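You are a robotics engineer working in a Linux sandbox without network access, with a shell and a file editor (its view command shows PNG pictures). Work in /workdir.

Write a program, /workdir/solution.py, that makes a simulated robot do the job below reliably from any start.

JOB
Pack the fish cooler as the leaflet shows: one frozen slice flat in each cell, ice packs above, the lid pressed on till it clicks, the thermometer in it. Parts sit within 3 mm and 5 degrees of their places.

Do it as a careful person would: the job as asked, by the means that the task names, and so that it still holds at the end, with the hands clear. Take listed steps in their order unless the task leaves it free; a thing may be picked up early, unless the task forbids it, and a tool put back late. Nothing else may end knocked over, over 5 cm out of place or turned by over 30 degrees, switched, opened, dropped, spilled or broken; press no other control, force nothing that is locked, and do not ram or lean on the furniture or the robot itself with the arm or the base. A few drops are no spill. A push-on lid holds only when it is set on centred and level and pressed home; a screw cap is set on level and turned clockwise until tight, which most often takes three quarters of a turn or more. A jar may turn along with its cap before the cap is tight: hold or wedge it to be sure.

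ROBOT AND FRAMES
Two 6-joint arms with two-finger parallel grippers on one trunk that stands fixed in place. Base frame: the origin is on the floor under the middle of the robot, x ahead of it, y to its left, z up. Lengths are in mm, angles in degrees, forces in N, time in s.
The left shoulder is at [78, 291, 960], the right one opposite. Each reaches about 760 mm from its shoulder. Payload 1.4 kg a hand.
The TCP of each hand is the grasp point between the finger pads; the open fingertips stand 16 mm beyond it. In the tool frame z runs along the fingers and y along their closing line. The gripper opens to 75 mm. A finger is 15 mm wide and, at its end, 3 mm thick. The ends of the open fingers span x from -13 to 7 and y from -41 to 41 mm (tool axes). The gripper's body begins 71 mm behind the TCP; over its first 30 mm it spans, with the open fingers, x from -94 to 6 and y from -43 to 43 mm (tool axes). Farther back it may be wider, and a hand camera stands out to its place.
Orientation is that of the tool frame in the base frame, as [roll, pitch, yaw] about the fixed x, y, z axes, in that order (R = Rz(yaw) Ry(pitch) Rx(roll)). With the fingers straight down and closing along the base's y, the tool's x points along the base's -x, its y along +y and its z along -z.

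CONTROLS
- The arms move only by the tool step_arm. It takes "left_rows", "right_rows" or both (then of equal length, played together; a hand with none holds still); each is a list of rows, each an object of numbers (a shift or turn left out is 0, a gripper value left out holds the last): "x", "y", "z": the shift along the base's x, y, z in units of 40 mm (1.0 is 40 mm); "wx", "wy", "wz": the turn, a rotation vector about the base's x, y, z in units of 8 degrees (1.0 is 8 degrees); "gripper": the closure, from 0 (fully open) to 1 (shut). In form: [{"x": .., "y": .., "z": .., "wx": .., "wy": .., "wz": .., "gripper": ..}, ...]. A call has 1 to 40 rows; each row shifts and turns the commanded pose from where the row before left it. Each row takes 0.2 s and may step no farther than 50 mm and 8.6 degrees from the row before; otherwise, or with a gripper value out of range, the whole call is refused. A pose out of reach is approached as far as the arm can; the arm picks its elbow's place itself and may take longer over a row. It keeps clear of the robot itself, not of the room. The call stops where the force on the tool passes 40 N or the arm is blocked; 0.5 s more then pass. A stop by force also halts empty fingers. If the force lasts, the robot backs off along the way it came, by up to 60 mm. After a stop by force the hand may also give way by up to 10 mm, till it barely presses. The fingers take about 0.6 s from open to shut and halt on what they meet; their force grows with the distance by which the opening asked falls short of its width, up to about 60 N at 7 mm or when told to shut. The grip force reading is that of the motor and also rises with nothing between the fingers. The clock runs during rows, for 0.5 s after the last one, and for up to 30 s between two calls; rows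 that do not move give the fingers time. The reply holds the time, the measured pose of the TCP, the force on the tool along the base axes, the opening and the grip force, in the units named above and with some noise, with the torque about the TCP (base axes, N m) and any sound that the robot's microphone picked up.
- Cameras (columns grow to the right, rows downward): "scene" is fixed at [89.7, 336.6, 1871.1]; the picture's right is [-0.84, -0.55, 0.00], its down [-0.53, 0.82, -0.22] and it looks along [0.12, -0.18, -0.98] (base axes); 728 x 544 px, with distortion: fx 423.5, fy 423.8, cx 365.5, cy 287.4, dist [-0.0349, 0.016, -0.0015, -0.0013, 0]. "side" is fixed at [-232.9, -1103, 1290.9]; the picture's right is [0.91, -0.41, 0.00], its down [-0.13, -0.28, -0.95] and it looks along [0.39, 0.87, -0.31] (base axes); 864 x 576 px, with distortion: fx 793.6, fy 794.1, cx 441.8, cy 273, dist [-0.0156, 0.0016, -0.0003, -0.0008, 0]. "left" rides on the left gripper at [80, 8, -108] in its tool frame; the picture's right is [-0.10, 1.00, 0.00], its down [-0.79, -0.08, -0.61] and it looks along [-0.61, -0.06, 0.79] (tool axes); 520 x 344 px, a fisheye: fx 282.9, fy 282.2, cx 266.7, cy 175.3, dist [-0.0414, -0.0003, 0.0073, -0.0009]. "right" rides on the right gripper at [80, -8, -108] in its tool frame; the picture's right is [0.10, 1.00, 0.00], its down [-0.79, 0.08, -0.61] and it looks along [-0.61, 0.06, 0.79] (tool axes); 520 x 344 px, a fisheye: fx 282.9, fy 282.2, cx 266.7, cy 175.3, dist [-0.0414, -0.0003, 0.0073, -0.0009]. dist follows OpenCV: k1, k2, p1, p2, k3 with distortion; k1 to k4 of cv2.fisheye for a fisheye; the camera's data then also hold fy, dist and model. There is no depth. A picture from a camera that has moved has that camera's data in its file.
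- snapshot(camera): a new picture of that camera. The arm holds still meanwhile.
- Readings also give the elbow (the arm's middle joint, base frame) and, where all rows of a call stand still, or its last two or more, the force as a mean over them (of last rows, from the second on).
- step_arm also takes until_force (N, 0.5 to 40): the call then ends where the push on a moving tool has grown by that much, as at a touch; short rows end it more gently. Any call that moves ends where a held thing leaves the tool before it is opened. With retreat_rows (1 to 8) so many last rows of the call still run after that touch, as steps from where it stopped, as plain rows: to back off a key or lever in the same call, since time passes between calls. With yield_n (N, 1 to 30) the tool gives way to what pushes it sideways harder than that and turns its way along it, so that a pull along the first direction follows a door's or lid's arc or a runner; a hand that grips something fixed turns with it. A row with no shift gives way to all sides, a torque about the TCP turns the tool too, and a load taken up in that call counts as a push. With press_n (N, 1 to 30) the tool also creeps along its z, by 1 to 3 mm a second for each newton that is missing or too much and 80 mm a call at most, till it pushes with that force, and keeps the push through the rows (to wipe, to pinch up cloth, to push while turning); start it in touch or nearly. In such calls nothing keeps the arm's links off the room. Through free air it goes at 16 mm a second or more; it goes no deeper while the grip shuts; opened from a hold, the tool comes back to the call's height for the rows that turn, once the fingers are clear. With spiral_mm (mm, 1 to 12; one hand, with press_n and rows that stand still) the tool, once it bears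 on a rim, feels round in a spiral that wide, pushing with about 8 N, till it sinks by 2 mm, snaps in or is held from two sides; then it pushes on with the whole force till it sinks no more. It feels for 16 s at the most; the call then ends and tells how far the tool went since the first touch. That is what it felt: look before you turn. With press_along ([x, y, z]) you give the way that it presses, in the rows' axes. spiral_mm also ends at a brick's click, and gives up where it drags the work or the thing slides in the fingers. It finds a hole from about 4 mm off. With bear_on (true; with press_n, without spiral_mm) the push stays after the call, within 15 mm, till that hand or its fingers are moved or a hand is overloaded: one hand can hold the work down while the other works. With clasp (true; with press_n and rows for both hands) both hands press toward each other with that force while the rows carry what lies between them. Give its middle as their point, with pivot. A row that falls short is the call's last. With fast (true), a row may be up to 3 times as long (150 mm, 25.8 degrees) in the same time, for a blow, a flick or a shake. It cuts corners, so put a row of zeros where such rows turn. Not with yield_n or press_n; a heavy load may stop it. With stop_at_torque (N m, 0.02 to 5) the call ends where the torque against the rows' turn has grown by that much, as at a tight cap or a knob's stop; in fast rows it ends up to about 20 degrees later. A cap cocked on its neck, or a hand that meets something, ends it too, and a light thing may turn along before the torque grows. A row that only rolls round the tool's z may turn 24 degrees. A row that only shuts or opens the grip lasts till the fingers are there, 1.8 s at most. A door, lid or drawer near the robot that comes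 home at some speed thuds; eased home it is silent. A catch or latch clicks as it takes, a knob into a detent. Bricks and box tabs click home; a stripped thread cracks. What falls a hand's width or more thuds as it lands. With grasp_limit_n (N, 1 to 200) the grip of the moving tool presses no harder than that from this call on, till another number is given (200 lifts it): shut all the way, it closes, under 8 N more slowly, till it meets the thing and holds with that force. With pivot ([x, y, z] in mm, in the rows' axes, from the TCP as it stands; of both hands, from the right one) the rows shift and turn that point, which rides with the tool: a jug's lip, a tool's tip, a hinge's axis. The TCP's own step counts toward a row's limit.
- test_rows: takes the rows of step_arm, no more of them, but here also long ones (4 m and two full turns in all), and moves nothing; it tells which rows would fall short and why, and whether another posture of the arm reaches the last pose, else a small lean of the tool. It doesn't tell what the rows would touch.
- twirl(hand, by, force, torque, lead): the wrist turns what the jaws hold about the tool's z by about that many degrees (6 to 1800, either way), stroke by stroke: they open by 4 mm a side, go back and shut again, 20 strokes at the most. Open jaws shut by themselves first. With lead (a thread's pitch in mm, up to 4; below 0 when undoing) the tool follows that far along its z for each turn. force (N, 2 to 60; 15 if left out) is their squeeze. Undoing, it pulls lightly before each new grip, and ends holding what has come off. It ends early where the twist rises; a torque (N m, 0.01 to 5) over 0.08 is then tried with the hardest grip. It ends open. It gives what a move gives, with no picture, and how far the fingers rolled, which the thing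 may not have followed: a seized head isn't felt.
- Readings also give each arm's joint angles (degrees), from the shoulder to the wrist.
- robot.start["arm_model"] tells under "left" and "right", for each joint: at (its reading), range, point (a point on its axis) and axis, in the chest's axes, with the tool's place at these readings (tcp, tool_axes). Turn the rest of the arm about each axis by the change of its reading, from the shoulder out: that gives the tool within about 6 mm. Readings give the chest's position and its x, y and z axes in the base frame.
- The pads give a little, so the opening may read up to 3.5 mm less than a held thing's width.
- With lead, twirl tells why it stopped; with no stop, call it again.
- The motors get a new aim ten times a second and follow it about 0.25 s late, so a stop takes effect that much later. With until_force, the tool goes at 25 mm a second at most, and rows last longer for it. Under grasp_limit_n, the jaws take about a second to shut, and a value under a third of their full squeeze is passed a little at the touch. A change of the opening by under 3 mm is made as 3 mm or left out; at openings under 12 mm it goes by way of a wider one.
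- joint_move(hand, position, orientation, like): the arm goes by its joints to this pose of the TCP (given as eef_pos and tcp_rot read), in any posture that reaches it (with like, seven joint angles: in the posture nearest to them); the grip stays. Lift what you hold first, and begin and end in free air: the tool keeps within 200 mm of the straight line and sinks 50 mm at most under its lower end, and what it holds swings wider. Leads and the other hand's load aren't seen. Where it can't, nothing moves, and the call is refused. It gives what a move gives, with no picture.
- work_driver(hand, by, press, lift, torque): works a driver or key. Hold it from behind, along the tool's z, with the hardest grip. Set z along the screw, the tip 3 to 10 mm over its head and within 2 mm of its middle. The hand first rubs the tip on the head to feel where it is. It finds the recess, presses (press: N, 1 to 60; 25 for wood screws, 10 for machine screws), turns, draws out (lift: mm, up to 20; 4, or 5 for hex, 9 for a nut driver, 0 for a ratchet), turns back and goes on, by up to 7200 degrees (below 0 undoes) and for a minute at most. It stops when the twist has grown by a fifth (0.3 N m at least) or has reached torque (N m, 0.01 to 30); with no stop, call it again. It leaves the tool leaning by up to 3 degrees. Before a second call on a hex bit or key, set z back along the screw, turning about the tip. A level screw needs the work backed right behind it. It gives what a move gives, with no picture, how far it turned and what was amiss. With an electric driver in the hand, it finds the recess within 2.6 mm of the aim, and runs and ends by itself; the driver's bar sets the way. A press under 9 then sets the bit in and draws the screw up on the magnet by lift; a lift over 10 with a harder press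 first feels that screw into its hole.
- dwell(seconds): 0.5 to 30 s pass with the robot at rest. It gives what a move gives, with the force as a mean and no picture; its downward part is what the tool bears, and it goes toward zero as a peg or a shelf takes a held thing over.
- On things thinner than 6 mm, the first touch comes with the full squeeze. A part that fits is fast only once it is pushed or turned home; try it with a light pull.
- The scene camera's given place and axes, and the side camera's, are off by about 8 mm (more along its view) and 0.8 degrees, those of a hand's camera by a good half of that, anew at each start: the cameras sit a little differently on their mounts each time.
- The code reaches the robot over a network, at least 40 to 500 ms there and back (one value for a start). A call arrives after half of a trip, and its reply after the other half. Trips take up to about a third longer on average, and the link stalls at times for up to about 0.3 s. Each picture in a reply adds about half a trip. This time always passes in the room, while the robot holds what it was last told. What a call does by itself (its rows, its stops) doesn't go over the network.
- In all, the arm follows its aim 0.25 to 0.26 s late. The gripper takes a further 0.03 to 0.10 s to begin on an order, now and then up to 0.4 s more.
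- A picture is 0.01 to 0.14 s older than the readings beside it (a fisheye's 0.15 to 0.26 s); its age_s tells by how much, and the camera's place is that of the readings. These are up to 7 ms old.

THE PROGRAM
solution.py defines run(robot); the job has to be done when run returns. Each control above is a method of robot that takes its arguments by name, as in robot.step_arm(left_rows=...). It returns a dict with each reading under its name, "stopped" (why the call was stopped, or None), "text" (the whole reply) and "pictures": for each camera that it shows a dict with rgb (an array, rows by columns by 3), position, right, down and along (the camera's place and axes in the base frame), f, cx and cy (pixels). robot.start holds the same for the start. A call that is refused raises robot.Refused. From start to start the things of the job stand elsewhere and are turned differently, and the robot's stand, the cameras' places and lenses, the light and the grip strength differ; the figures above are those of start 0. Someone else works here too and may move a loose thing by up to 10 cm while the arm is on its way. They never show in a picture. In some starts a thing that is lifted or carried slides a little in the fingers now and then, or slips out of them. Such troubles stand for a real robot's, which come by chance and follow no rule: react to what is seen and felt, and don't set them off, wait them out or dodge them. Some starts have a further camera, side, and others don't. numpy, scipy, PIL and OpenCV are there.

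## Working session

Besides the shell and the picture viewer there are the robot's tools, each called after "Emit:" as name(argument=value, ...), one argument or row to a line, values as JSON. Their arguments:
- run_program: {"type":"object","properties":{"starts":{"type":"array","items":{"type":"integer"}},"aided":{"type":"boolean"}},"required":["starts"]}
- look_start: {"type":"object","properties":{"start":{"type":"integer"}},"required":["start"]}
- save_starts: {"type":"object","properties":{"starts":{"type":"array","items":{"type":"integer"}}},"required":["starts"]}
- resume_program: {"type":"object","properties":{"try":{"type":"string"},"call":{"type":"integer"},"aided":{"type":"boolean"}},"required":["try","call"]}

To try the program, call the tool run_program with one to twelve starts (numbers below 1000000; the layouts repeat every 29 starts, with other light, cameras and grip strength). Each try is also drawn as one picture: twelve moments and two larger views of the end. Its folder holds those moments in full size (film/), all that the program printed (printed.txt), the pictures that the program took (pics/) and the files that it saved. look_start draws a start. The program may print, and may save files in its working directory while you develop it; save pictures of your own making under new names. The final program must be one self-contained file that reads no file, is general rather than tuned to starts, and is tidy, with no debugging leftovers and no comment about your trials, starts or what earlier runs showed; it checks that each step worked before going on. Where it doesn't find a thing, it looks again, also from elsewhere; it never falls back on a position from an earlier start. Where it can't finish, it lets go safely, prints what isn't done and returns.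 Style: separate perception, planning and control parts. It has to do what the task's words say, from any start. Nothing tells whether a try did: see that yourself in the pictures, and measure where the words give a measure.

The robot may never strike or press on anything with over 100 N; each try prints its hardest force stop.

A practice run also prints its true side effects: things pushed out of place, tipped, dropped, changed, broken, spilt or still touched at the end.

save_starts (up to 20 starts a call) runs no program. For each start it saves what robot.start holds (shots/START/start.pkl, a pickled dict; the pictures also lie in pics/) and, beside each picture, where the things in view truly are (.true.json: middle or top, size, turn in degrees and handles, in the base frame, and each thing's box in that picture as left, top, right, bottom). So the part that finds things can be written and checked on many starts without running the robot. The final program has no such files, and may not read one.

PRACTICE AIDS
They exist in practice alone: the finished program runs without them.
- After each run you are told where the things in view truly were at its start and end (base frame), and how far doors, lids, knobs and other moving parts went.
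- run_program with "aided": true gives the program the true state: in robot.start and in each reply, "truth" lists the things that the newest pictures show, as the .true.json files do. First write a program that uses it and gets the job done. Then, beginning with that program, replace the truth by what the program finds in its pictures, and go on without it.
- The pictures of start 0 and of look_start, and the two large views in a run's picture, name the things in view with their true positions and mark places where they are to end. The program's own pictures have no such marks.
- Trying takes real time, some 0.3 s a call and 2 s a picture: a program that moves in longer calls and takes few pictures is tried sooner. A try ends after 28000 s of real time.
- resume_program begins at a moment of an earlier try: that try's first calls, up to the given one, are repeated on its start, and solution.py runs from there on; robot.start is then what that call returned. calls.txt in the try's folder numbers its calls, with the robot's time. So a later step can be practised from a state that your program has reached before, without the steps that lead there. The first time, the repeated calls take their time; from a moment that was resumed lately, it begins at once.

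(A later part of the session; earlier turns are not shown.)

```bash
cd /workdir; ls; ls dev | head -80; wc -l dev/main.py; cat solution.py | head -20
```

```text
dev
pics
runs
shots
solution.py
start0
v
__pycache__
build.sh
cal.pkl
cfg.txt
ed.py
ev.py
hook.py
lib0.py
m1.py
main.py
main_probe.py
mont.py
mv1.py
ov.py
ov2.py
reg_cal.py
reg_div.py
reg_survey.py
s1.py
s2.py
s3.py
s4.py
s5.py
s6.py
s7.py
s8.py
sc1.py
src
src_031
src_037
src_v1
st1.py
t1.py
t2.py
t3.py
t4.py
t5.py
t6.py
t7.py
trunk.pkl
u1.py
u2.py
u3.py
u4.py
u5.py
u6.py
u7.py
u8.py
u9.py
views.pkl
vis0.py
w1.py
w2.py
w3.py
w4.py
w5.py
w6.py
x1.py
x2.py
x3.py
x4.py
x5.py
x6.py
x7.py
x8.py
x9.py
y1.py
y2.py
y3.py
y4.py
y5.py
z1.py
z10.py
z11.py
z12.py
z13.py
z14.py
z2.py
z3.py
z4.py
1907 dev/main.py
import sys; sys.path.insert(0,'/workdir/dev')
import hook
from main import *
def run(robot):
    hook.ST['max_sb']=7
    hook.go(robot,lambda P:print('LEFT',[s.kind.name for s in P.pack()]))
```

```bash
cd /workdir/dev; cat src/a_head.py; sed -n 1,330p src/b_perc.py
```

```text
"""Packs the fish cooler: dividers, slices, ice packs, lid and thermometer, in the leaflet's order.

Lengths are in mm and angles in degrees. Poses are 4 x 4 matrices. A part's own frame has its origin
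in the middle of its underside, x along its length and z up.

Perception  finds the parts by their coloured outlines and fits their poses to the pictures.
Planning    models the arms and chooses the hand, the grasp and the way for each part.
Control     moves the arms, and checks each pick and each placing by sight and by touch.
"""
import copy
import math
import re
from collections import Counter
from dataclasses import dataclass, replace

import cv2
import numpy as np
from scipy.linalg import block_diag
from scipy.ndimage import map_coordinates
from scipy.spatial.transform import Rotation

TABLE = 740.0
TRAY = 744.0
WORK_AREA = (150, 740, -460, 760)
PLATFORM_EDGE = (172.0, 875.0)      # x and z of the edge of the trunk that hides what lies near it


# ======================================================================================================
# Geometry
# ======================================================================================================

def frame(rotation=None, position=(0, 0, 0)):
    pose = np.eye(4)
    if rotation is not None:
        pose[:3, :3] = rotation
    pose[:3, 3] = position
    return pose


def shift(x=0.0, y=0.0, z=0.0):
    return frame(None, (x, y, z))


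def turn(axis, angle):
    i, j = {"x": (1, 2), "y": (2, 0), "z": (0, 1)}[axis]
    pose = np.eye(4)
    pose[i, i] = pose[j, j] = math.cos(math.radians(angle))
    pose[j, i] = math.sin(math.radians(angle))
    pose[i, j] = -pose[j, i]
    return pose


def level(x, y, z, yaw):
    return shift(x, y, z) @ turn("z", yaw)


def inverse(pose):
    return frame(pose[:3, :3].T, -pose[:3, :3].T @ pose[:3, 3])


def apply(pose, points):
    return np.asarray(points) @ pose[:3, :3].T + pose[:3, 3]


def twist(vector):
    """The pose for three shifts and a rotation vector."""
    return frame(cv2.Rodrigues(np.radians(np.asarray(vector[3:6], float)))[0], vector[:3])


def untwist(pose):
    return np.r_[pose[:3, 3], Rotation.from_matrix(pose[:3, :3]).as_rotvec(degrees=True)]


def gap(start, end):
    """Shift and turn from one pose to another, along the axes that both are given in."""
    return untwist(frame(end[:3, :3] @ start[:3, :3].T, end[:3, 3] - start[:3, 3]))


def moved(pose, step):
    """The pose after a step as gap() gives it."""
    return frame(twist(step)[:3, :3] @ pose[:3, :3], pose[:3, 3] + step[:3])


def yaw_of(pose):
    return math.degrees(math.atan2(pose[1, 0], pose[0, 0]))


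def lean_of(pose):
    return math.degrees(math.acos(min(1.0, pose[2, 2])))


def levelled(pose, z=None):
    return level(pose[0, 3], pose[1, 3], pose[2, 3] if z is None else z, yaw_of(pose))


def apart(one, other):
    """Distance between two poses as seen from above."""
    return float(np.hypot(*(one[:2, 3] - other[:2, 3])))


def unit(vectors):
    return vectors / np.maximum(np.linalg.norm(vectors, axis=-1, keepdims=True), 1e-9)


def norm(vector):
    return float(np.linalg.norm(vector))


# ======================================================================================================
# Perception
# ======================================================================================================

# Weights on red, green and blue that are high inside an outline of that colour and low around it.
COLOURS = {"blue": (-1, 0, 1), "liner": (1, 0, -1), "pink": (1, -2, 1), "cyan": (-1, 1, 0),
           "yellow": (.5, .5, -1), "white": (.33, .33, .33), "dark": (-.33, -.33, -.33)}
BLEED = 0.4     # pixels by which blur and glare may swell or shrink a whole outline


@dataclass
class Outline:
    """Points on the edges of a shape. Of an upright side, the top or the foot bounds what is seen.

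    A vital outline has to show for the shape to count as seen. Slack is how far the true edge may be off it.
    """
    colour: str
    top: np.ndarray
    foot: np.ndarray
    tangent: np.ndarray
    rounding: float = 0.0
    vital: bool = True
    slack: float = 0.0

    def normals(self):
        return np.cross(self.tangent, (0, 0, 1))

    def facing(self, eye):
        return ((eye - self.top) * self.normals()).sum(1) > 0

    def seen_from(self, eye):
        """The silhouette's points, and the directions that lead out of it."""
        core = np.where(self.facing(eye)[:, None], self.foot, self.top)
        outward = unit(np.cross(self.tangent, eye - core))
        return core + self.rounding * outward, outward

    def trusted(self, eye):
        return np.ones(len(self.top), bool)


class Ridge(Outline):
    """A top face that is told from its surroundings only where its own sides do not show beside it."""

    def trusted(self, eye):
        return ~self.facing(eye)


class Seam(Outline):
    """The groove between two rounded walls; the nearer of them bounds what is seen."""

    def seen_from(self, eye):
        side = np.sign(((eye - self.top) * self.normals()).sum(1))[:, None]
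        core = self.top + self.rounding * (side * self.normals() - (0, 0, 1))
        outward = unit(np.cross(self.tangent, eye - core))
        return core - side * self.rounding * outward, outward

    def trusted(self, eye):
        sight = eye - self.top
        return sight[:, 2] > -.36 * (sight * self.normals()).sum(1)


def prism(colour, places, normals, foot, top, rounding=0.0, **traits):
    places, normals = np.array(places, float), unit(np.array(normals, float))
    ones = np.ones(len(places))
    return Outline(colour, np.c_[places, ones * (top - rounding)], np.c_[places, ones * (foot + rounding)],
                   np.c_[-normals[:, 1], normals[:, 0], ones * 0], rounding, **traits)


def box(colour, length, width, foot, top, rounding=0.0, corner=2.0, at=0.0, step=4.0, **traits):
    half = np.array([length, width]) / 2 - rounding
    places, normals = [], []
    for axis in (0, 1):
        span = max(half[1 - axis] - corner, 0.5)
        for along in np.linspace(-span, span, max(4, int(2 * span / step), min(18, int(span)))):
            for sign in (-1, 1):
                places.append(np.roll([sign * half[axis], along], axis) + (at, 0))
                normals.append(np.roll([sign, 0], axis))
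    return prism(colour, places, normals, foot, top, rounding, **traits)


def seam(colour, length, width, height, rounding):
    line = box(colour, length, width, height, height, corner=8)
    return Seam(colour, line.top, line.foot, line.tangent, rounding, slack=.2)


def oval(colour, length, width, height, count, **traits):
    angles = np.linspace(0, 2 * np.pi, count, endpoint=False)
    ring = np.c_[np.cos(angles), np.sin(angles)]
    return prism(colour, ring * (length / 2, width / 2), ring * (width, length), height, height, **traits)


def dark_flesh():
    """The two dark wedges that cross a slice."""
    corners = [np.array([(a * (y - 6) * .23, b * y), (a, -.23 * b)])
               for a in (-1, 1) for b in (-1, 1) for y in (13, 15, 17, 19, 21)]
    return prism("dark", *np.swapaxes(corners, 0, 1), 18.2, 18.2, vital=False)


def lid_outlines(height):
    """The two handles, the thermometer's hole and the edge, on a lid whose top face is at that height."""
    handles = [box("blue", 56.7, 15.6, height, height + 19, rounding=3, at=at, step=2.5) for at in (-56.8, 56.8)]
    edge = box("white", 252, 174, height - 16, height, rounding=1, corner=8, step=8, vital=False)
    return handles + [oval("dark", 6, 6, height, 12, vital=False), Ridge(**vars(edge))]


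def finger_outline(opening):
    """The fingers as the hand's camera sees them, in the tool frame."""
    heights = np.array([13, 5, -5, -15, -25, -35, -45.])
    outer = np.c_[5.8 + (16 - heights) / 130, [2.8, 4.2, 5.9, 7.8, 11.9, 16, 20.1], heights]
    heights = np.array([15, 5, -5, -15, -25, -35.])
    inner = np.c_[[-.6, -14.6, -23.4, -31.1, -39.1, -47.1], 1.9 * (16 - heights) / 50, heights]
    tip = np.array([[3.7, .5, 16], [3.7, 1.5, 16]])
    points, tangents = [], []
    for side in (1, -1):
        for chain, sense in ((outer, 1), (inner, -1), (tip, 1)):
            chain = (chain + (0, opening / 2, 0)) * (1, side, 1)
            for a, b in zip(chain, chain[1:]):
                points += [a + share * (b - a) for share in (.125, .375, .625, .875)]
                tangents += [unit(b - a) * -sense * side] * 4
    return Outline("dark", np.array(points), np.array(points), np.array(tangents))


@dataclass(eq=False)
class Kind:
    name: str
    size: tuple
    outlines: list
    count: int = 1
    rests_on: float = TRAY

    def corners(self, grow=0.0):
        x, y, z = self.size[0] / 2 + grow, self.size[1] / 2 + grow, self.size[2]
        return np.array([(a, b, c) for c in (0, z) for a, b in ((-x, -y), (x, -y), (x, y), (-x, y))])


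LID_TOP, STEM = 16.7, 15.5      # height of the lid's top face; length of the thermometer's stem
WALL_PLAY = 1.0                 # how far the cooler's walls let a divider or an ice pack lie off lengthwise
BASE = Kind("base", (252, 174, 62), [seam("liner", 239.8, 161, 60.9, 1.5)], rests_on=TABLE)
LONG = Kind("long divider", (226, 3, 24), [box("yellow", 225.4, 2.9, 0, 23.5)])
CROSS = Kind("cross divider", (148, 3, 42), [box("yellow", 147.7, 3.1, 0, 41.5)], count=2)
SLICE = Kind("slice", (62, 50, 18), [oval("pink", 59.9, 48.4, 17.5, 48, slack=.7), dark_flesh(),
                                     oval("white", 4.9, 4.9, 18.2, 16, vital=False)], count=6)
ICE = Kind("ice pack", (148, 56, 20), [box("cyan", 146.2, 55.5, .9, 19.9, rounding=3.9)], count=3)
LID = Kind("lid", (252, 174, 36), lid_outlines(LID_TOP))
CLOSED = Kind("closed cooler", (252, 174, 94), lid_outlines(58 + LID_TOP), rests_on=TABLE)
THERMOMETER = Kind("thermometer", (36, 36, 28), [oval("white", 31.7, 31.7, 27.8, 32, slack=1),
                                                 oval("dark", 3.5, 3.5, 27.7, 24, vital=False)], rests_on=747.0)
KINDS = (BASE, LID, LONG, CROSS, ICE, SLICE, THERMOMETER)
DIVIDERS = (LONG, CROSS)


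def top_lit(kind):
    """A divider as it shows where its sides lie in shade."""
    outline = kind.outlines[0]
    on_side = abs(outline.tangent[:, :1]) > .5
    return replace(kind, outlines=[replace(outline, foot=np.where(on_side, outline.top, outline.foot))])


class View:
    """A picture with its lens and the pose that it was taken from."""

    def __init__(self, picture, pose=None):
        self.rgb = picture["rgb"].astype(np.float32)
        self.focal = np.array([picture["f"], picture.get("fy", picture["f"])])
        self.centre = np.array([picture["cx"], picture["cy"]])
        self.dist = np.r_[picture.get("dist", []), np.zeros(5)]
        self.fisheye = picture.get("model") == "fisheye"
        self.pose = stated_pose(picture) if pose is None else pose
        self.clear = np.zeros(self.rgb.shape[:2], np.uint8)
        self.clear[3:-3, 3:-3] = 1
        self._channels = {}

    def project(self, points):
        """Pixels for points in the camera's own frame."""
        k = self.dist
        if self.fisheye:
            radius = np.hypot(points[..., 0], points[..., 1]) + 1e-9
            angle = np.minimum(np.arctan2(radius, points[..., 2]), 1.5)
            a2 = angle * angle
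            bent = angle * (1 + a2 * (k[0] + a2 * (k[1] + a2 * (k[2] + a2 * k[3]))))
            return points[..., :2] * (bent / radius)[..., None] * self.focal + self.centre
        depth = np.maximum(points[..., 2], 1.0)
        x, y = np.clip(points[..., 0] / depth, -2, 2), np.clip(points[..., 1] / depth, -2, 2)
        r2 = x * x + y * y
        gain = 1 + r2 * (k[0] + r2 * (k[1] + r2 * k[4]))
        return np.stack([x * gain + 2 * k[2] * x * y + k[3] * (r2 + 2 * x * x),
                         y * gain + k[2] * (r2 + 2 * y * y) + 2 * k[3] * x * y], -1) * self.focal + self.centre

    def pixels(self, points):
        return self.project(apply(inverse(self.pose), points))

    def cover(self, corners, margin=3):
        """Rules out what lies behind the convex body with these corners, given in the camera's frame."""
        corners = np.asarray(corners, float)
        shares = np.linspace(0, 1, 5)[:, None, None, None]
        cloud = (corners[None, :, None] * shares + corners[None, None] * (1 - shares)).reshape(-1, 3)
        hull = cv2.convexHull(np.round(self.project(cloud)).astype(np.int32))
        cv2.fillConvexPoly(self.clear, hull, 0)
        cv2.polylines(self.clear, [hull], True, 0, 2 * margin + 1)

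    def cover_hand(self, mount, opening):
        finger = np.array([(6, 0, 16), (6, 3, 16), (-3, 0, 16), (7, 8, -15), (7.5, 24, -52), (-24, 0, -5),
                           (-60, 0, -50), (7.5, 0, -60), (0, 24, -70)]) + (0, opening / 2, 0)
        body = [(x, y, z) for x in (-94, 8) for y in (-55, 55) for z in (-62, -100)]
        for corners in (finger, finger * (1, -1, 1), body):
            self.cover(apply(inverse(mount), corners), 2)

    def cover_trunk(self):
        x, z = PLATFORM_EDGE
        if self.pose[2, 3] > z:
            corners = np.array([(x, -425, z), (x, 425, z), (-150, 425, z), (-150, -425, z)])
            rim = np.vstack([np.linspace(a, b, 120) for a, b in zip(corners, np.roll(corners, -1, 0))])
            cv2.fillPoly(self.clear, [np.round(self.pixels(rim)).astype(np.int32)], 0)

    def share_shown(self, points):
        """The share of some points that neither the hand nor the trunk hides."""
        (x, z), eye = PLATFORM_EDGE, self.pose[:3, 3]
        over_edge = (eye[0] >= x) | ((points[:, 0] - eye[0]) * (eye[2] - z) > (x - eye[0]) * (eye[2] - points[:, 2]))
        return float(np.mean(over_edge & self.is_clear(self.pixels(points))))

    def confined(self, points):
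        """This view, with only what shows through the opening that these points go round."""
        view = copy.copy(self)
        hull = cv2.convexHull(np.round(self.pixels(points)).astype(np.int32))
        view.clear = self.clear * cv2.fillConvexPoly(np.zeros_like(self.clear), hull, 1)
        return view

    def sample(self, image, pixels, order=1):
        return map_coordinates(image, [pixels[..., 1], pixels[..., 0]], order=order, cval=0)

    def is_clear(self, pixels):
        return self.sample(self.clear, pixels, 0) > 0

    def channel(self, colour):
        if colour not in self._channels:
            self._channels[colour] = self.rgb @ np.array(COLOURS[colour], np.float32)
        return self._channels[colour]

    def likeness(self, colour):
        """How much each pixel looks like that colour, whatever the light on it."""
        logs = np.log(self.rgb + 8)
        red, blue = logs[..., 0] - logs[..., 1], logs[..., 2] - logs[..., 1]
        if colour == "white":
            return logs.min(2) / 0.8
        if colour == "pink":
            return np.clip((red + .7 * blue - .05) / .1, 0, 1) * np.clip((blue + .2) / .1, 0, 1)
        if colour == "yellow":
            return np.clip((-blue - red - .1) / .3, 0, 1)
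        if colour == "cyan":
            return np.clip((-red - .7 * blue - .08) / .15, 0, 1) * np.clip((.4 - blue) / .15, 0, 1)
        if colour == "liner":
            return -np.clip((blue - red) / .3, 0, 2)
        return np.clip((blue - red - .2) / .4, 0, 1) * np.clip((blue + .6 * red + .06) / .12, 0, 1)


def stated_pose(picture):
    axes = np.array([picture["right"], picture["down"], picture["along"]]).T
    return frame(Rotation.from_matrix(axes).as_matrix(), picture["position"])


def detect(view, kind, area, cell, floor, most=8):
    """Likely level poses of a kind of part on that floor, best first, by matching its outline in plan."""
    outlines = [outline for outline in kind.outlines if outline.vital]
    places = np.vstack([outline.top[:, :2] + outline.rounding * outline.normals()[:, :2] for outline in outlines])
    normals = np.vstack([outline.normals() for outline in outlines])
    chosen = np.random.default_rng(0).permutation(len(places))[:64]
    places, bearings = places[chosen], np.degrees(np.arctan2(normals[chosen, 1], normals[chosen, 0]))
    pad = int(np.linalg.norm(places, axis=1).max() / cell) + 2
    x, y = np.meshgrid(np.arange(area[0] - pad * cell, area[1] + pad * cell, cell),
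                       np.arange(area[2] - pad * cell, area[3] + pad * cell, cell), indexing="ij")
    likeness = view.likeness(outlines[0].colour)
    planes = []
    for height in (outlines[0].top[0, 2], outlines[0].foot[0, 2]):
        pixels = view.pixels(np.stack([x, y, np.full_like(x, floor + height)], -1))
        plan = cv2.GaussianBlur(view.sample(likeness, pixels).astype(np.float32), (0, 0), 0.9)
        slope = np.stack(np.gradient(plan), -1)
        clear = cv2.erode(view.is_clear(pixels).astype(np.uint8), np.ones((3, 3))) > 0
        planes.append((unit(slope), np.clip(np.linalg.norm(slope, axis=-1) / .07 - .25, 0, 1), clear))
    responses = []
    for bearing in np.radians(np.arange(0, 360, 10)):
        normal = np.array([math.cos(bearing), math.sin(bearing)], np.float32)
        edges = []
        for direction, strength, clear in planes:
            agreement = np.clip(direction @ -normal, 0, 1) ** 2
            edge = strength * agreement * agreement * agreement
            edges.append(np.where(clear, np.maximum(edge, .7 * cv2.dilate(edge, np.ones((3, 3)))), np.float32(.35)))
        facing = (view.pose[0, 3] - x) * normal[0] + (view.pose[1, 3] - y) * normal[1] > 0
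        responses.append(np.where(facing, edges[1], edges[0]))
    rows, columns = x.shape[0] - 2 * pad, x.shape[1] - 2 * pad
    best, best_yaw = np.zeros((rows, columns), np.float32), np.zeros((rows, columns))
    for yaw in np.arange(0, 180, 2 if kind.size[0] > 100 else 10):
        offsets = np.round(places @ turn("z", yaw)[:2, :2].T / cell).astype(int) + pad
        score = np.zeros((rows, columns), np.float32)
        for (i, j), bearing in zip(offsets, np.round((bearings + yaw) / 10).astype(int) % 36):
            score += responses[bearing][i:i + rows, j:j + columns]
        best_yaw[score > best] = yaw
        best = np.maximum(best, score)
    best /= len(places)
    found = []
    while len(found) < most and best.max() > 0.5:
        i, j = np.unravel_index(best.argmax(), best.shape)
        found.append((float(best[i, j]), level(x[i + pad, j + pad], y[i + pad, j + pad], floor, best_yaw[i, j])))
        footprint = (apply(found[-1][1], kind.corners(15)[:4])[:, :2] - (area[0], area[2])) / cell
        cv2.fillConvexPoly(best, np.round(footprint[:, ::-1]).astype(np.int32), 0)
    return found


def trace(view, outline, pose, radius):
    """Looks across an outline, posed in the camera's frame, for the picture's edges.

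    Returns the outline's points, the edge pixels, their normals, which points are in view and which found one.
    """
    points, outward = outline.seen_from(inverse(pose)[:3, 3])
    pixels = view.project(apply(pose, points))
    along = unit(view.project(apply(pose, points + outline.tangent * .2)) - pixels)
    across = np.c_[-along[:, 1], along[:, 0]]
    across *= np.sign(((view.project(apply(pose, points + outward * .2)) - pixels) * across).sum(1))[:, None]
    steps = np.arange(-math.ceil(radius) - 1.5, math.ceil(radius) + 1.6, 0.5)
    line = pixels[:, None] + steps[None, :, None] * across[:, None]
    profile = sum(view.sample(view.channel(outline.colour), line + side * along[:, None]) for side in (-1, 0, 1)) / 3
    light = view.sample(view.channel("white"), line)
    clear = view.is_clear(line)
    fall = (profile[:, :-4] - profile[:, 4:]) * (clear[:, :-4] & clear[:, 4:])
    contrast = fall / (np.maximum(light[:, :-4], light[:, 4:]) + 30)
    steps = steps[2:-2]
    peak = (fall[:, 1:-1] >= fall[:, :-2]) & (fall[:, 1:-1] > fall[:, 2:]) & (contrast[:, 1:-1] > 0.05)
    merit = peak * fall[:, 1:-1] * np.exp(-.5 * (steps[1:-1] / radius) ** 2)
    rows, at = np.arange(len(points)), merit.argmax(1) + 1
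    before, here, after = fall[rows, at - 1], fall[rows, at], fall[rows, at + 1]
    offset = steps[at] + .25 * (before - after) / np.minimum(before - 2 * here + after, -1e-6)
```

```bash
cd /workdir/dev; sed -n '331,$p' src/b_perc.py; cat src/c_kin.py
```

```text
    middle = len(steps) // 2 + 2
    in_view = clear[:, middle - 3] & clear[:, middle + 3] & outline.trusted(inverse(pose)[:3, 3])
    return points, pixels + offset[:, None] * across, across, in_view, in_view & (merit.max(1) > 0)


@dataclass
class Fit:
    values: np.ndarray
    covariance: np.ndarray
    surprise: float
    matched: np.ndarray
    in_view: np.ndarray
    total: np.ndarray
    score: np.ndarray

    def holds(self, index=0, least_seen=0.3, least_matched=0.65):
        """Whether enough of that shape is in view, and most of what is in view lies on edges."""
        return (self.in_view[index] >= least_seen * self.total[index]
                and self.matched[index] >= least_matched * self.in_view[index])


def fit(view, shapes, poses_for, mean, covariance, radius, start=None):
    """Fits values with a Gaussian prior so that the shapes, posed by poses_for(values), lie on the edges."""
    nudge, count = 1e-3, len(mean)
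    values = np.array(mean if start is None else start, float)
    prior = np.linalg.inv(covariance)
    origins = [inverse(pose) for pose in poses_for(values)]
    rates = np.zeros((len(shapes), 6, count))
    for j in range(count):
        for i, pose in enumerate(poses_for(values + nudge * np.eye(count)[j])):
            change = origins[i] @ pose
            rates[i, :, j] = np.r_[change[:3, 3], change[2, 1], change[0, 2], change[1, 0]] / nudge
    stages = 2 + int(2 * math.log2(radius / 1.5))
    for reach in list(np.geomspace(radius, 2, stages)) + [2]:
        traces = [[trace(view, outline, pose, reach) for outline in shape]
                  for shape, pose in zip(shapes, poses_for(values))]
        for scale in (reach / 1.5, reach / 2.5, reach / 4):
            information, pull = prior.copy(), prior @ (mean - values)
            tally = np.zeros((len(shapes), 4))
            for i, pose in enumerate(poses_for(values)):
                for outline, (points, edges, across, in_view, found) in zip(shapes[i], traces[i]):
                    seen = apply(pose, points)
                    pixels = view.project(seen)
                    miss = ((edges - pixels) * across).sum(1)
                    nudged = view.project(seen[None] + .01 * pose[:3, :3].T[:, None])
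                    slope = ((nudged - pixels) * across).sum(2).T / .01
                    jacobian = np.c_[slope, np.cross(points, slope)] @ rates[i]
                    per_mm = np.linalg.norm(slope, axis=1)
                    width = np.hypot(scale, outline.slack * per_mm)
                    weight = found / (1 + (miss / width) ** 2) ** 2 / (1.4 * width) ** 2
                    share = weight / (weight.sum() + BLEED ** -2)
                    information += jacobian.T @ (weight[:, None] * (jacobian - share @ jacobian))
                    pull += (jacobian - share @ jacobian).T @ (weight * miss)
                    matched = (found & (abs(miss - share @ miss) < .6 + (.4 + outline.slack) * per_mm)).sum()
                    tally[i] += np.r_[np.array([matched, in_view.sum(), len(points)]) * outline.vital, matched]
            values = values + np.linalg.solve(information, pull)
    surprise = math.sqrt((values - mean) @ prior @ (values - mean))
    return Fit(values, np.linalg.inv(information), surprise, *tally.T)


def fit_part(view, kind, guess, spread, radius, axes=np.eye(4)):
    """The pose of one part near a guess, and the fit. The spread is along and about axes set in the part."""
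    near = inverse(view.pose) @ guess @ axes
    result = fit(view, [kind.outlines], lambda values: [near @ twist(values) @ inverse(axes)], np.zeros(6),
                 np.diag(np.square(spread)), radius)
    pose = guess @ axes @ twist(result.values) @ inverse(axes)
    return along_needle(view, pose) if kind is THERMOMETER and view.fisheye else pose, result


def ends_offset(view, kind, pose):
    """How far lengthwise a divider has to go for its ends to lie where the yellow ends; None if no end shows."""
    length, _, height = kind.size
    slides, eye = np.arange(-24, 24.1, .25), (inverse(pose) @ view.pose)[0, 3]
    yellow, response = np.clip(view.channel("yellow") / (view.channel("white") + 30), 0, .5), 0
    for sign in (-1, 1):
        z = 0 if sign * eye > length / 2 else height - .5
        probes = np.array([[(sign * (length / 2 + beyond), aside, z) for aside in (-1, 0, 1)]
                           for beyond in (-3, -1.8, -.8, .4, 1.4, 2.6)])
        pixels = view.pixels(apply(pose, probes + np.outer(slides, (1, 0, 0))[:, None, None]))
        colour = view.sample(yellow, pixels).max(2)
        detail = np.minimum(np.linalg.norm(pixels[:, 0, 1] - pixels[:, -1, 1], axis=1) / 8, 1)
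        fall = colour[:, :3].mean(1) - colour[:, 3:].mean(1)
        response = response + fall * detail * view.is_clear(pixels).all((1, 2)) * np.exp(-(slides / 30) ** 2)
    return slides[response.argmax()] if response.max() > .12 else None


def fit_divider(view, kind, guess, spread, radius, axes=np.eye(4)):
    """Like fit_part, for a divider with lit or shaded sides, which only its ends pin down lengthwise."""
    def better_fit(guess, spread, radius):
        fits = [fit_part(view, shape, guess, spread, radius, axes) for shape in (kind, top_lit(kind))]
        return fits[int(fits[1][1].matched[0] > 1.1 * fits[0][1].matched[0])]

    pose, result = better_fit(guess, (.1, *spread[1:]), radius)
    slide = ends_offset(view, kind, pose)
    if slide and result.surprise < 7:
        return better_fit(pose @ shift(slide), (.5, *spread[1:]), 3)
    return pose, result


def fitter(kind):
    return fit_divider if kind in DIVIDERS else fit_part


def refit(view, kind, guess, spread, radius, **demands):
    """The pose of a part near a guess, or None where the picture does not bear it out."""
    pose, result = fitter(kind)(view, kind, guess, spread, radius)
    return pose if result.holds(**demands) and result.surprise < 7 else None


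def along_needle(view, pose):
    """The thermometer's pose, turned so that its x runs along the needle."""
    angles = np.radians(np.arange(360))
    rays = np.c_[np.cos(angles), np.sin(angles), angles * 0][:, None] * np.linspace(4, 9.5, 12)[:, None] + (0, 0, 27.8)
    light = view.sample(view.channel("white"), view.pixels(apply(pose, rays))).mean(1)
    return pose @ turn("z", np.argmin(sum(np.roll(light, step) for step in range(-4, 5))))


def search(view, kind, near, span, floor, least_seen=0.3):
    """The poses, nearest first, at which a hand's camera shows such a part on that floor around a place."""
    x, y = near[:2, 3]
    poses = []
    for _, pose in detect(view, kind, (x - span, x + span, y - span, y + span), 2, floor, kind.count + 2):
        spread = (4, 4, 2, .4, .4, 25 if kind is SLICE else .1 if kind is THERMOMETER else 3)
        poses.append(refit(view, kind, aligned(pose, near), spread, 7, least_seen=least_seen))
    return sorted((pose for pose in poses if pose is not None), key=lambda pose: apart(pose, near))


def aligned(pose, like):
    """Of the two poses that a half turn makes alike, the one nearer to another."""
    return pose if pose[:3, 0] @ like[:3, 0] >= 0 else pose @ turn("z", 180)


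def overlap(kind, pose, other_kind, other_pose, grow=0.0):
    """Whether the footprints of two parts meet."""
    shapes = [apply(p, k.corners(g)[:4])[:, :2].astype(np.float32)
              for k, p, g in ((kind, pose, grow), (other_kind, other_pose, 0))]
    return cv2.intersectConvexConvex(*shapes)[0] > 0


@dataclass(eq=False)
class Part:
    kind: Kind
    pose: np.ndarray
    cramped: bool = False       # whether something unforeseen lies close beside it

    def marks(self):
        """Points on what the part is known by; for a divider, that includes where its ends may turn out to be."""
        points = [outline.top for outline in self.kind.outlines if outline.vital]
        if self.kind in DIVIDERS:
            points += [np.outer(self.kind.size[0] / 2 + np.arange(30), (end, 0, 0)) for end in (-1, 1)]
        return apply(self.pose, np.vstack(points))

    def meets(self, other):
        return overlap(self.kind, self.pose, other.kind, other.pose, 8 if self.kind in DIVIDERS else -8)


def survey(views, known=(), kinds=KINDS):
    """The parts that some wide pictures show lying about, apart from those already known."""
    parts = list(known)
    for kind in kinds:
        candidates = []
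        for view in views:
            for score, pose in detect(view, kind, WORK_AREA, 3, kind.rests_on, kind.count + 3):
                pose, result = fit_part(view, kind, pose, (3, 3, 3, .2, .2, 20 if kind is SLICE else 2), 3)
                if score > (.85 if kind in (LID, CLOSED, THERMOMETER) else .6) and result.holds(least_matched=.4):
                    merit = score + .5 * result.matched[0] / result.total[0]
                    candidates.append((merit, Part(kind, levelled(pose, kind.rests_on))))
        for _, part in sorted(candidates, key=lambda candidate: -candidate[0]):
            if sum(other.kind is kind for other in parts) < kind.count and not any(map(part.meets, parts)):
                parts.append(part)
    return parts[len(known):]


def same_spot(kind, pose, other):
    """Whether two sightings must be of the same part, as two of them could not lie so."""
    return abs(pose[2, 3] - other[2, 3]) < .6 * kind.size[2] and Part(kind, pose).meets(Part(kind, other))


def locate(view, part, others, least_seen):
    """A part's pose where it was or, if it has been moved, nearby; None where it does not show."""
    kind = part.kind
    turned = 15 if kind is SLICE else .1 if kind is THERMOMETER else 2
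    spread = (4, 4, 3 if kind in (SLICE, ICE) else 1.5, .35, .35, turned)
    pose = refit(view, kind, part.pose, spread, 8, least_seen=least_seen)
    if pose is None:
        pose = next((pose for pose in search(view, kind, part.pose, 130, part.pose[2, 3], least_seen)
                     if not any(same_spot(kind, pose, other.pose) for other in others)), None)
    return None if pose is None or kind in DIVIDERS and ends_offset(view, kind, pose) is None else pose


def sharpen(view, part):
    """Refines a pose that was just seen, from nearer by, where less of the part may show."""
    turned = 4 if part.kind is SLICE else .1 if part.kind is THERMOMETER else .8
    radius = 22 if part.kind is BASE else 7
    pose = refit(view, part.kind, part.pose, (2.5, 2.5, 1.5, .3, .3, turned), radius, least_seen=.15,
                 least_matched=.4 if part.kind is THERMOMETER else .65)     # its bezel may shine like the dial
    if pose is not None:
        part.pose = pose
    return pose is not None


def scour(view, kind, near, others):
    """The poses of such parts around a place, on the table or on other things.

    Each one is ruled out of the view in turn, the best fit first, so that it cannot be seen twice.
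    """
    def support(pose):
        return fitter(kind)(view, kind, pose, (.1,) * 6, 2)[1]

    floors = (kind.rests_on,) + ((752,) if kind in DIVIDERS else (760, 776, 792, 806))
    others = [other for other in others if other.kind is BASE or kind not in DIVIDERS]
    poses = [levelled(pose, floor) if kind in DIVIDERS else pose
             for floor in floors for pose in search(view, kind, near, 150, floor, .5)
             if floor == kind.rests_on or any(overlap(kind, pose, other.kind, other.pose) for other in others)]
    for pose in sorted(poses, key=lambda pose: -support(pose).matched[0]):
        if support(pose).holds(least_seen=.4, least_matched=.55):
            view.cover(apply(inverse(view.pose) @ pose, kind.corners()))
            yield pose


def held_pose(view, kind, tool, guess):
    """The pose of a part in the fingers, also if it has slid down or tipped there; None where it does not show."""
    def fit_from(slide, spread, radius):
        return fit_part(view, kind, guess @ grip @ slide @ inverse(grip), spread, radius, grip)

    def in_picture(pose):
        return view.pixels(apply(pose, kind.corners()))

    loose = 2 if kind is SLICE else .1 if kind is THERMOMETER else .6
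    grip = levelled(inverse(guess) @ tool @ shift(z=12))
    if kind in DIVIDERS:
        # Only one end shows, so that tipping cannot be told from a shift.
        pose, result = fit_divider(view, kind, guess, (.3, .4, .3, .5, .1, loose), 6, grip)
    else:
        pose, result = fit_from(shift(), (1.2, .4, 2.2, .5, 2, loose), 6)
    if kind not in DIVIDERS and not result.holds(least_matched=.85, least_seen=0):
        slides = [shift(z=z) @ turn("y", pitch) for z in (-1, -6) for pitch in (-16, -9, -3, 3, 9, 16)]
        attempts = [fit_from(slide, (2.5, 1, 3, 1, 5, 3 * loose), 10) for slide in slides + [shift(-8), shift(8)]]
        slid, better = max(attempts, key=lambda attempt: attempt[1].score[0] - attempt[1].surprise
                           - .5 * abs((inverse(guess) @ attempt[0])[0, 3]))
        if better.score[0] > 1.15 * result.score[0] + 3 and abs(in_picture(slid) - in_picture(pose)).max() > 4:
            pose, result = slid, better
    shows = result.score[0] > 40 or result.holds(least_seen=.15, least_matched=.45)
    return pose if shows and result.surprise < 7 else None


def seat_offset(view, kind, base, seat, guess):
    """A part's pose in the frame of its seat in the cooler; None where it does not show there."""
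    if base.kind is BASE:
        view = view.confined(apply(base.pose, [(x, y, 62) for x in (-114, 114) for y in (-75, 75)]))
    turned = 6 if kind is SLICE else .1 if kind is THERMOMETER else 1.5
    seat = base.pose @ seat
    seated = replace(kind, outlines=[Ridge(**vars(kind.outlines[0]))]) if kind is ICE else kind
    pose = refit(view, seated, seat @ levelled(guess, 0), (2.5, 2.5, .4, .3, .3, turned), 9, least_seen=.3)
    if pose is None:
        found = [pose for rise in (0, 12) for pose in search(view, kind, seat, 24, seat[2, 3] + rise)]
        pose = refit(view, kind, found[0] if found else seat @ guess, (3, 3, 6, 5, 5, turned), 12, least_seen=.3)
    if pose is None:
        return None
    offset = inverse(seat) @ pose
    if kind in (LONG, CROSS, ICE) and lies_flat(offset):
        offset[0, 3] = np.clip(offset[0, 3], -WALL_PLAY, WALL_PLAY)
    return offset


def lies_flat(offset):
    return offset[2, 3] < 3.5 and lean_of(offset) < 4


def misfit(kind, offset):
    """How far a part is off its seat, as a share of the 3 mm and 5 degrees that are allowed."""
    turned = 0 if kind is THERMOMETER else abs(yaw_of(offset))
    return max(norm(offset[:2, 3]) / 3, turned / 5) if lies_flat(offset) else math.inf


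# ======================================================================================================
# Planning
# ======================================================================================================

SIDES = {"left": 1, "right": -1}
DOWN = turn("y", 180)
UPPER_ARM, FOREARM, WRIST, HAND, TCP_OFFSET = 264.0, 252.2, 73.8, 166.6, 44.0
# Azimuth, shoulder, elbow bend, wrist pitch, wrist lean and roll, a little inside their stops.
JOINT_RANGE = np.array([(-140, 140), (-80, 110), (14, 156), (-70, 98), (-80, 80), (-113, 113)])


def forward(hand, q):
    return (shift(60, 300 * SIDES[hand], 960) @ turn("z", q[0]) @ shift(20) @ turn("y", q[1]) @ shift(z=UPPER_ARM)
            @ turn("y", q[2]) @ shift(z=FOREARM) @ turn("y", q[3]) @ shift(z=WRIST)
            @ turn("x", q[4]) @ turn("z", q[5]) @ shift(TCP_OFFSET, 0, HAND))


def joints_for(hand, tool):
    """Joint angles for a tool pose; beyond the arm's reach the elbow comes out straight."""
    x, y, z = tool[:3, 3] - TCP_OFFSET * tool[:3, 0] - HAND * tool[:3, 2] - (60, 300 * SIDES[hand], 960)
    azimuth = math.atan2(y, x)
    axes = turn("z", -math.degrees(azimuth)) @ tool
    pitch = math.atan2(axes[0, 2], axes[2, 2]) % (2 * math.pi)
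    out, up = math.hypot(x, y) - 20 - WRIST * math.sin(pitch), z - WRIST * math.cos(pitch)
    bend = math.acos(max(-1, min(1, (out ** 2 + up ** 2 - UPPER_ARM ** 2 - FOREARM ** 2) / (2 * UPPER_ARM * FOREARM))))
    shoulder = math.atan2(out, up) - math.atan2(FOREARM * math.sin(bend), UPPER_ARM + FOREARM * math.cos(bend))
    return np.degrees([azimuth, shoulder, bend, pitch - shoulder - bend,
                       -math.asin(max(-1, min(1, axes[1, 2]))), math.atan2(axes[1, 0], axes[1, 1])])


def weight_torques(q):
    """Torques (N m) that the arm's own weight puts on shoulder, elbow and wrist."""
    upper, fore, wrist = np.sin(np.radians(np.cumsum(q[1:4])))
    at_wrist = wrist * (1.1 * WRIST + .7 * .3 * HAND)
    at_elbow = at_wrist + fore * FOREARM * 2.0
    return np.array([at_elbow + upper * UPPER_ARM * 3.15, at_elbow, at_wrist]) * 9.8e-3


class ArmModel:
    """Where a hand and its camera truly are, given the readings.

    Its values: six joint offsets, three joints' sag per N m, the camera's seat, the hand's shift at a place
    in the middle of the arm's range, and the lean of the arm's stand.
    """
    TYPICAL = np.r_[np.zeros(6), .04, .11, .25, np.zeros(9), 0, -1]
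    SPREAD = np.array([1.5, 2.5, 2.5, 3, 2, 3.5, .06, .08, .15, 4, 4, 6, .45, .45, .45, 14, 14, 4, .3, .5])

    def __init__(self, hand, stated_mount):
        self.hand = hand
        self.stated_mount = stated_mount
        self._middle = shift(420, 300 * SIDES[hand], 800) @ DOWN
        self.values, self.stand = self.TYPICAL, self._stand(self.TYPICAL)
        self.setbacks = Counter()

    def mount(self, values=None):
        return self.stated_mount @ twist((self.values if values is None else values)[9:15])

    @staticmethod
    def _deflection(q, values):
        return values[:6] + np.r_[0, values[6:9] * weight_torques(q), 0, 0]

    def _deflected(self, reading, values):
        q = joints_for(self.hand, reading)
        return forward(self.hand, q + self._deflection(q, values))

    def _stand(self, values):
        lean = twist(np.r_[0, 0, 0, values[18:20], 0])
        middle = lean @ self._deflected(self._middle, values)
        return shift(*values[15:18] + self._middle[:3, 3] - middle[:3, 3]) @ lean

    def adopt(self, values):
        self.values, self.stand = values, self._stand(values)

    def true_pose(self, reading, values=None):
        if values is None:
            return self.stand @ self._deflected(reading, self.values)
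        return self._stand(values) @ self._deflected(reading, values)

    def _joints(self, tool):
        true = joints_for(self.hand, inverse(self.stand) @ tool)
        first = true - self._deflection(true, self.values)
        return true, true - self._deflection(first, self.values)

    def reading_for(self, tool):
        return forward(self.hand, self._joints(tool)[1])

    def room(self, tool):
        """Degrees left to the nearest joint stop at this pose, and mm left to the trunk."""
        true, read = self._joints(tool)
        leeway = min((read - JOINT_RANGE[:, 0]).min(), (JOINT_RANGE[:, 1] - read).min(), true[2] - JOINT_RANGE[2, 0])
        return leeway, trunk_clearance(forward(self.hand, read)) if leeway > 0 else 0.0


# Balls (middle and radius, in the tool frame) that hold the camera, the gripper's body and the fingers.
HAND_BALLS = np.array([(80, 0, -112, 30), (-60, 0, -80, 70)] + [
    (x, side * y, z, radius) for side in (-1, 1)
    for x, y, z, radius in ((0, 40, 16, 17), (0, 50, -55, 18), (-20, 30, -40, 38), (-30, 60, -125, 34))], float)


def trunk_clearance(tool):
    """How far the hand keeps off the shoulders and off the platform that they stand on."""
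    x, y, z = apply(tool, HAND_BALLS[:, :3]).T
    platform = np.linalg.norm(np.maximum([x - 165, abs(y) - 425, z - 850], 0), axis=0)
    return float(np.min(np.minimum(platform, np.hypot(x - 60, abs(y) - 300) - 72) - HAND_BALLS[:, 3]))


def nearest_allowed(hand, tool):
    """The pose, pushed off the trunk and brought within the joints' range."""
    for _ in range(6):
        tool = shift(max(0.0, 4 - trunk_clearance(tool))) @ tool
    return forward(hand, np.clip(joints_for(hand, tool), *JOINT_RANGE.T))


class Calibration:
    """Refines an arm's model, and the places of some landmarks, picture by picture."""
    JITTER = np.array([.5, .5, .5, .15, .15, .15])

    def __init__(self, model, landmarks):
        self.model, self.landmarks = model, landmarks
        self.size = len(model.values)
        self.values = np.r_[model.values, np.zeros(3 * len(landmarks))]
        spreads = [(2.5, 2.5, 12 if part.kind is SLICE else 2) for part in landmarks]
        self.covariance = np.diag(np.r_[model.SPREAD, np.ravel(spreads)] ** 2)
        self.pictures = 0

    def landmark(self, index, values=None):
        x, y, yaw = (self.values if values is None else values)[self.size + 3 * index:][:3]
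        return self.landmarks[index].pose @ level(x, y, 0, yaw)

    def _fit(self, view, shapes, poses_for, radius, tries, shifts=(), jitter=1):
        mean = np.r_[self.values, np.zeros(6)]
        covariance = block_diag(self.covariance, np.diag((jitter * self.JITTER) ** 2))
        starts = [mean] + list(np.random.default_rng(0).multivariate_normal(mean, covariance, tries - 1))
        starts += [mean + np.r_[np.zeros(15), by, np.zeros(len(mean) - 17)] for by in shifts]
        fits = [fit(view, shapes, poses_for, mean, covariance, radius, start) for start in starts]
        return max(fits, key=lambda result: result.matched.sum())

    def _likely_shifts(self, view, target):
        """Shifts of the hand that would put one of the parts that the picture shows on the target."""
        x, y = target.pose[:2, 3]
        found = detect(view, target.kind, (x - 75, x + 75, y - 75, y + 75), 3, target.pose[2, 3], 3)
        return [(x, y) - pose[:2, 3] for _, pose in found]

    def _keep(self, result):
        self.values, self.covariance = result.values[:-6], result.covariance[:-6, :-6]
        self.model.adopt(self.values[:self.size])

    def add_fingers(self, picture, opening):
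        def poses_for(values):
            return [inverse(self.model.mount(values)) @ twist(values[-6:])]
        result = self._fit(View(picture), [[finger_outline(opening)]], poses_for, 12, 4)
        if result.holds(least_matched=.5) and result.surprise < 6:
            self._keep(result)

    def add(self, picture, opening, target):
        """Takes in a picture that the hand took of one of the landmarks; tells whether it could be used."""
        self.add_fingers(picture, opening)
        reading = stated_pose(picture) @ inverse(self.model.stated_mount)

        def camera(values):
            return self.model.true_pose(reading, values) @ twist(values[-6:]) @ self.model.mount(values)

        view = View(picture, camera(np.r_[self.values, np.zeros(6)]))
        view.cover_hand(self.model.mount(), opening)
        chosen = [i for i, part in enumerate(self.landmarks)
                  if view.is_clear(view.pixels(apply(self.landmark(i), part.kind.outlines[0].top))).mean() > .3]
        shifts = self._likely_shifts(view, target) if self.pictures == 0 else ()
        for final in (False, True):
            if not chosen:
                return False

            def poses_for(values):
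                seen_from = inverse(camera(values))
                return [seen_from @ self.landmark(i, values) for i in chosen]

            shapes = [self.landmarks[i].kind.outlines for i in chosen]
            result = self._fit(view, shapes, poses_for, 14, (16, 6, 6, 3)[min(self.pictures, 3)], shifts)
            if result.surprise > 6.5 or result.matched.sum() < .5 * result.in_view.sum():
                result = self._fit(view, shapes, poses_for, 14, 12, shifts, jitter=5)
            sound = [i for n, i in enumerate(chosen) if result.holds(n, .25)]
            if final or sound == chosen:
                break
            chosen = sound
        if sound != chosen or result.matched.sum() < 70 or result.surprise > 9:
            return False
        self._keep(result)
        self.pictures += 1
        return True


def calibration_tour(hand, landmarks):
    """Landmarks to look at, each with a turn of the tool, such that every joint's deviation shows."""
    shoulder = shift(60, 300 * SIDES[hand])
    base, lid, ice, slices = (sorted((part for part in landmarks if part.kind is kind),
                                     key=lambda part: apart(part.pose, shoulder)) for kind in (BASE, LID, ICE, SLICE))
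    if hand == "left":
        tour = [(base, 0, 12), (base, 10, 32), (base, -60, 5), (base, 40, 0), (slices, 30, 15), (slices, 0, 30),
                (lid, -20, 15), (lid, 70, 0), (base, 95, 5), (base, 0, 5)]
    else:
        tour = [(ice[1:], 0, 15), (ice, 0, 32), (ice, 60, 5), (slices[1:], -60, 5), (slices[2:], 0, 0),
                (slices[::-1], -30, 20), (base, -40, 25), (base, 0, 30)]
    for targets, roll, tilt in tour:
        for target in targets[:1]:
            x, y = target.pose[:2, 3] - shoulder[:2, 3]
            yield target, tool_at(*target.pose[:2, 3], 860, math.degrees(math.atan2(y, x)) + roll, tilt)
```

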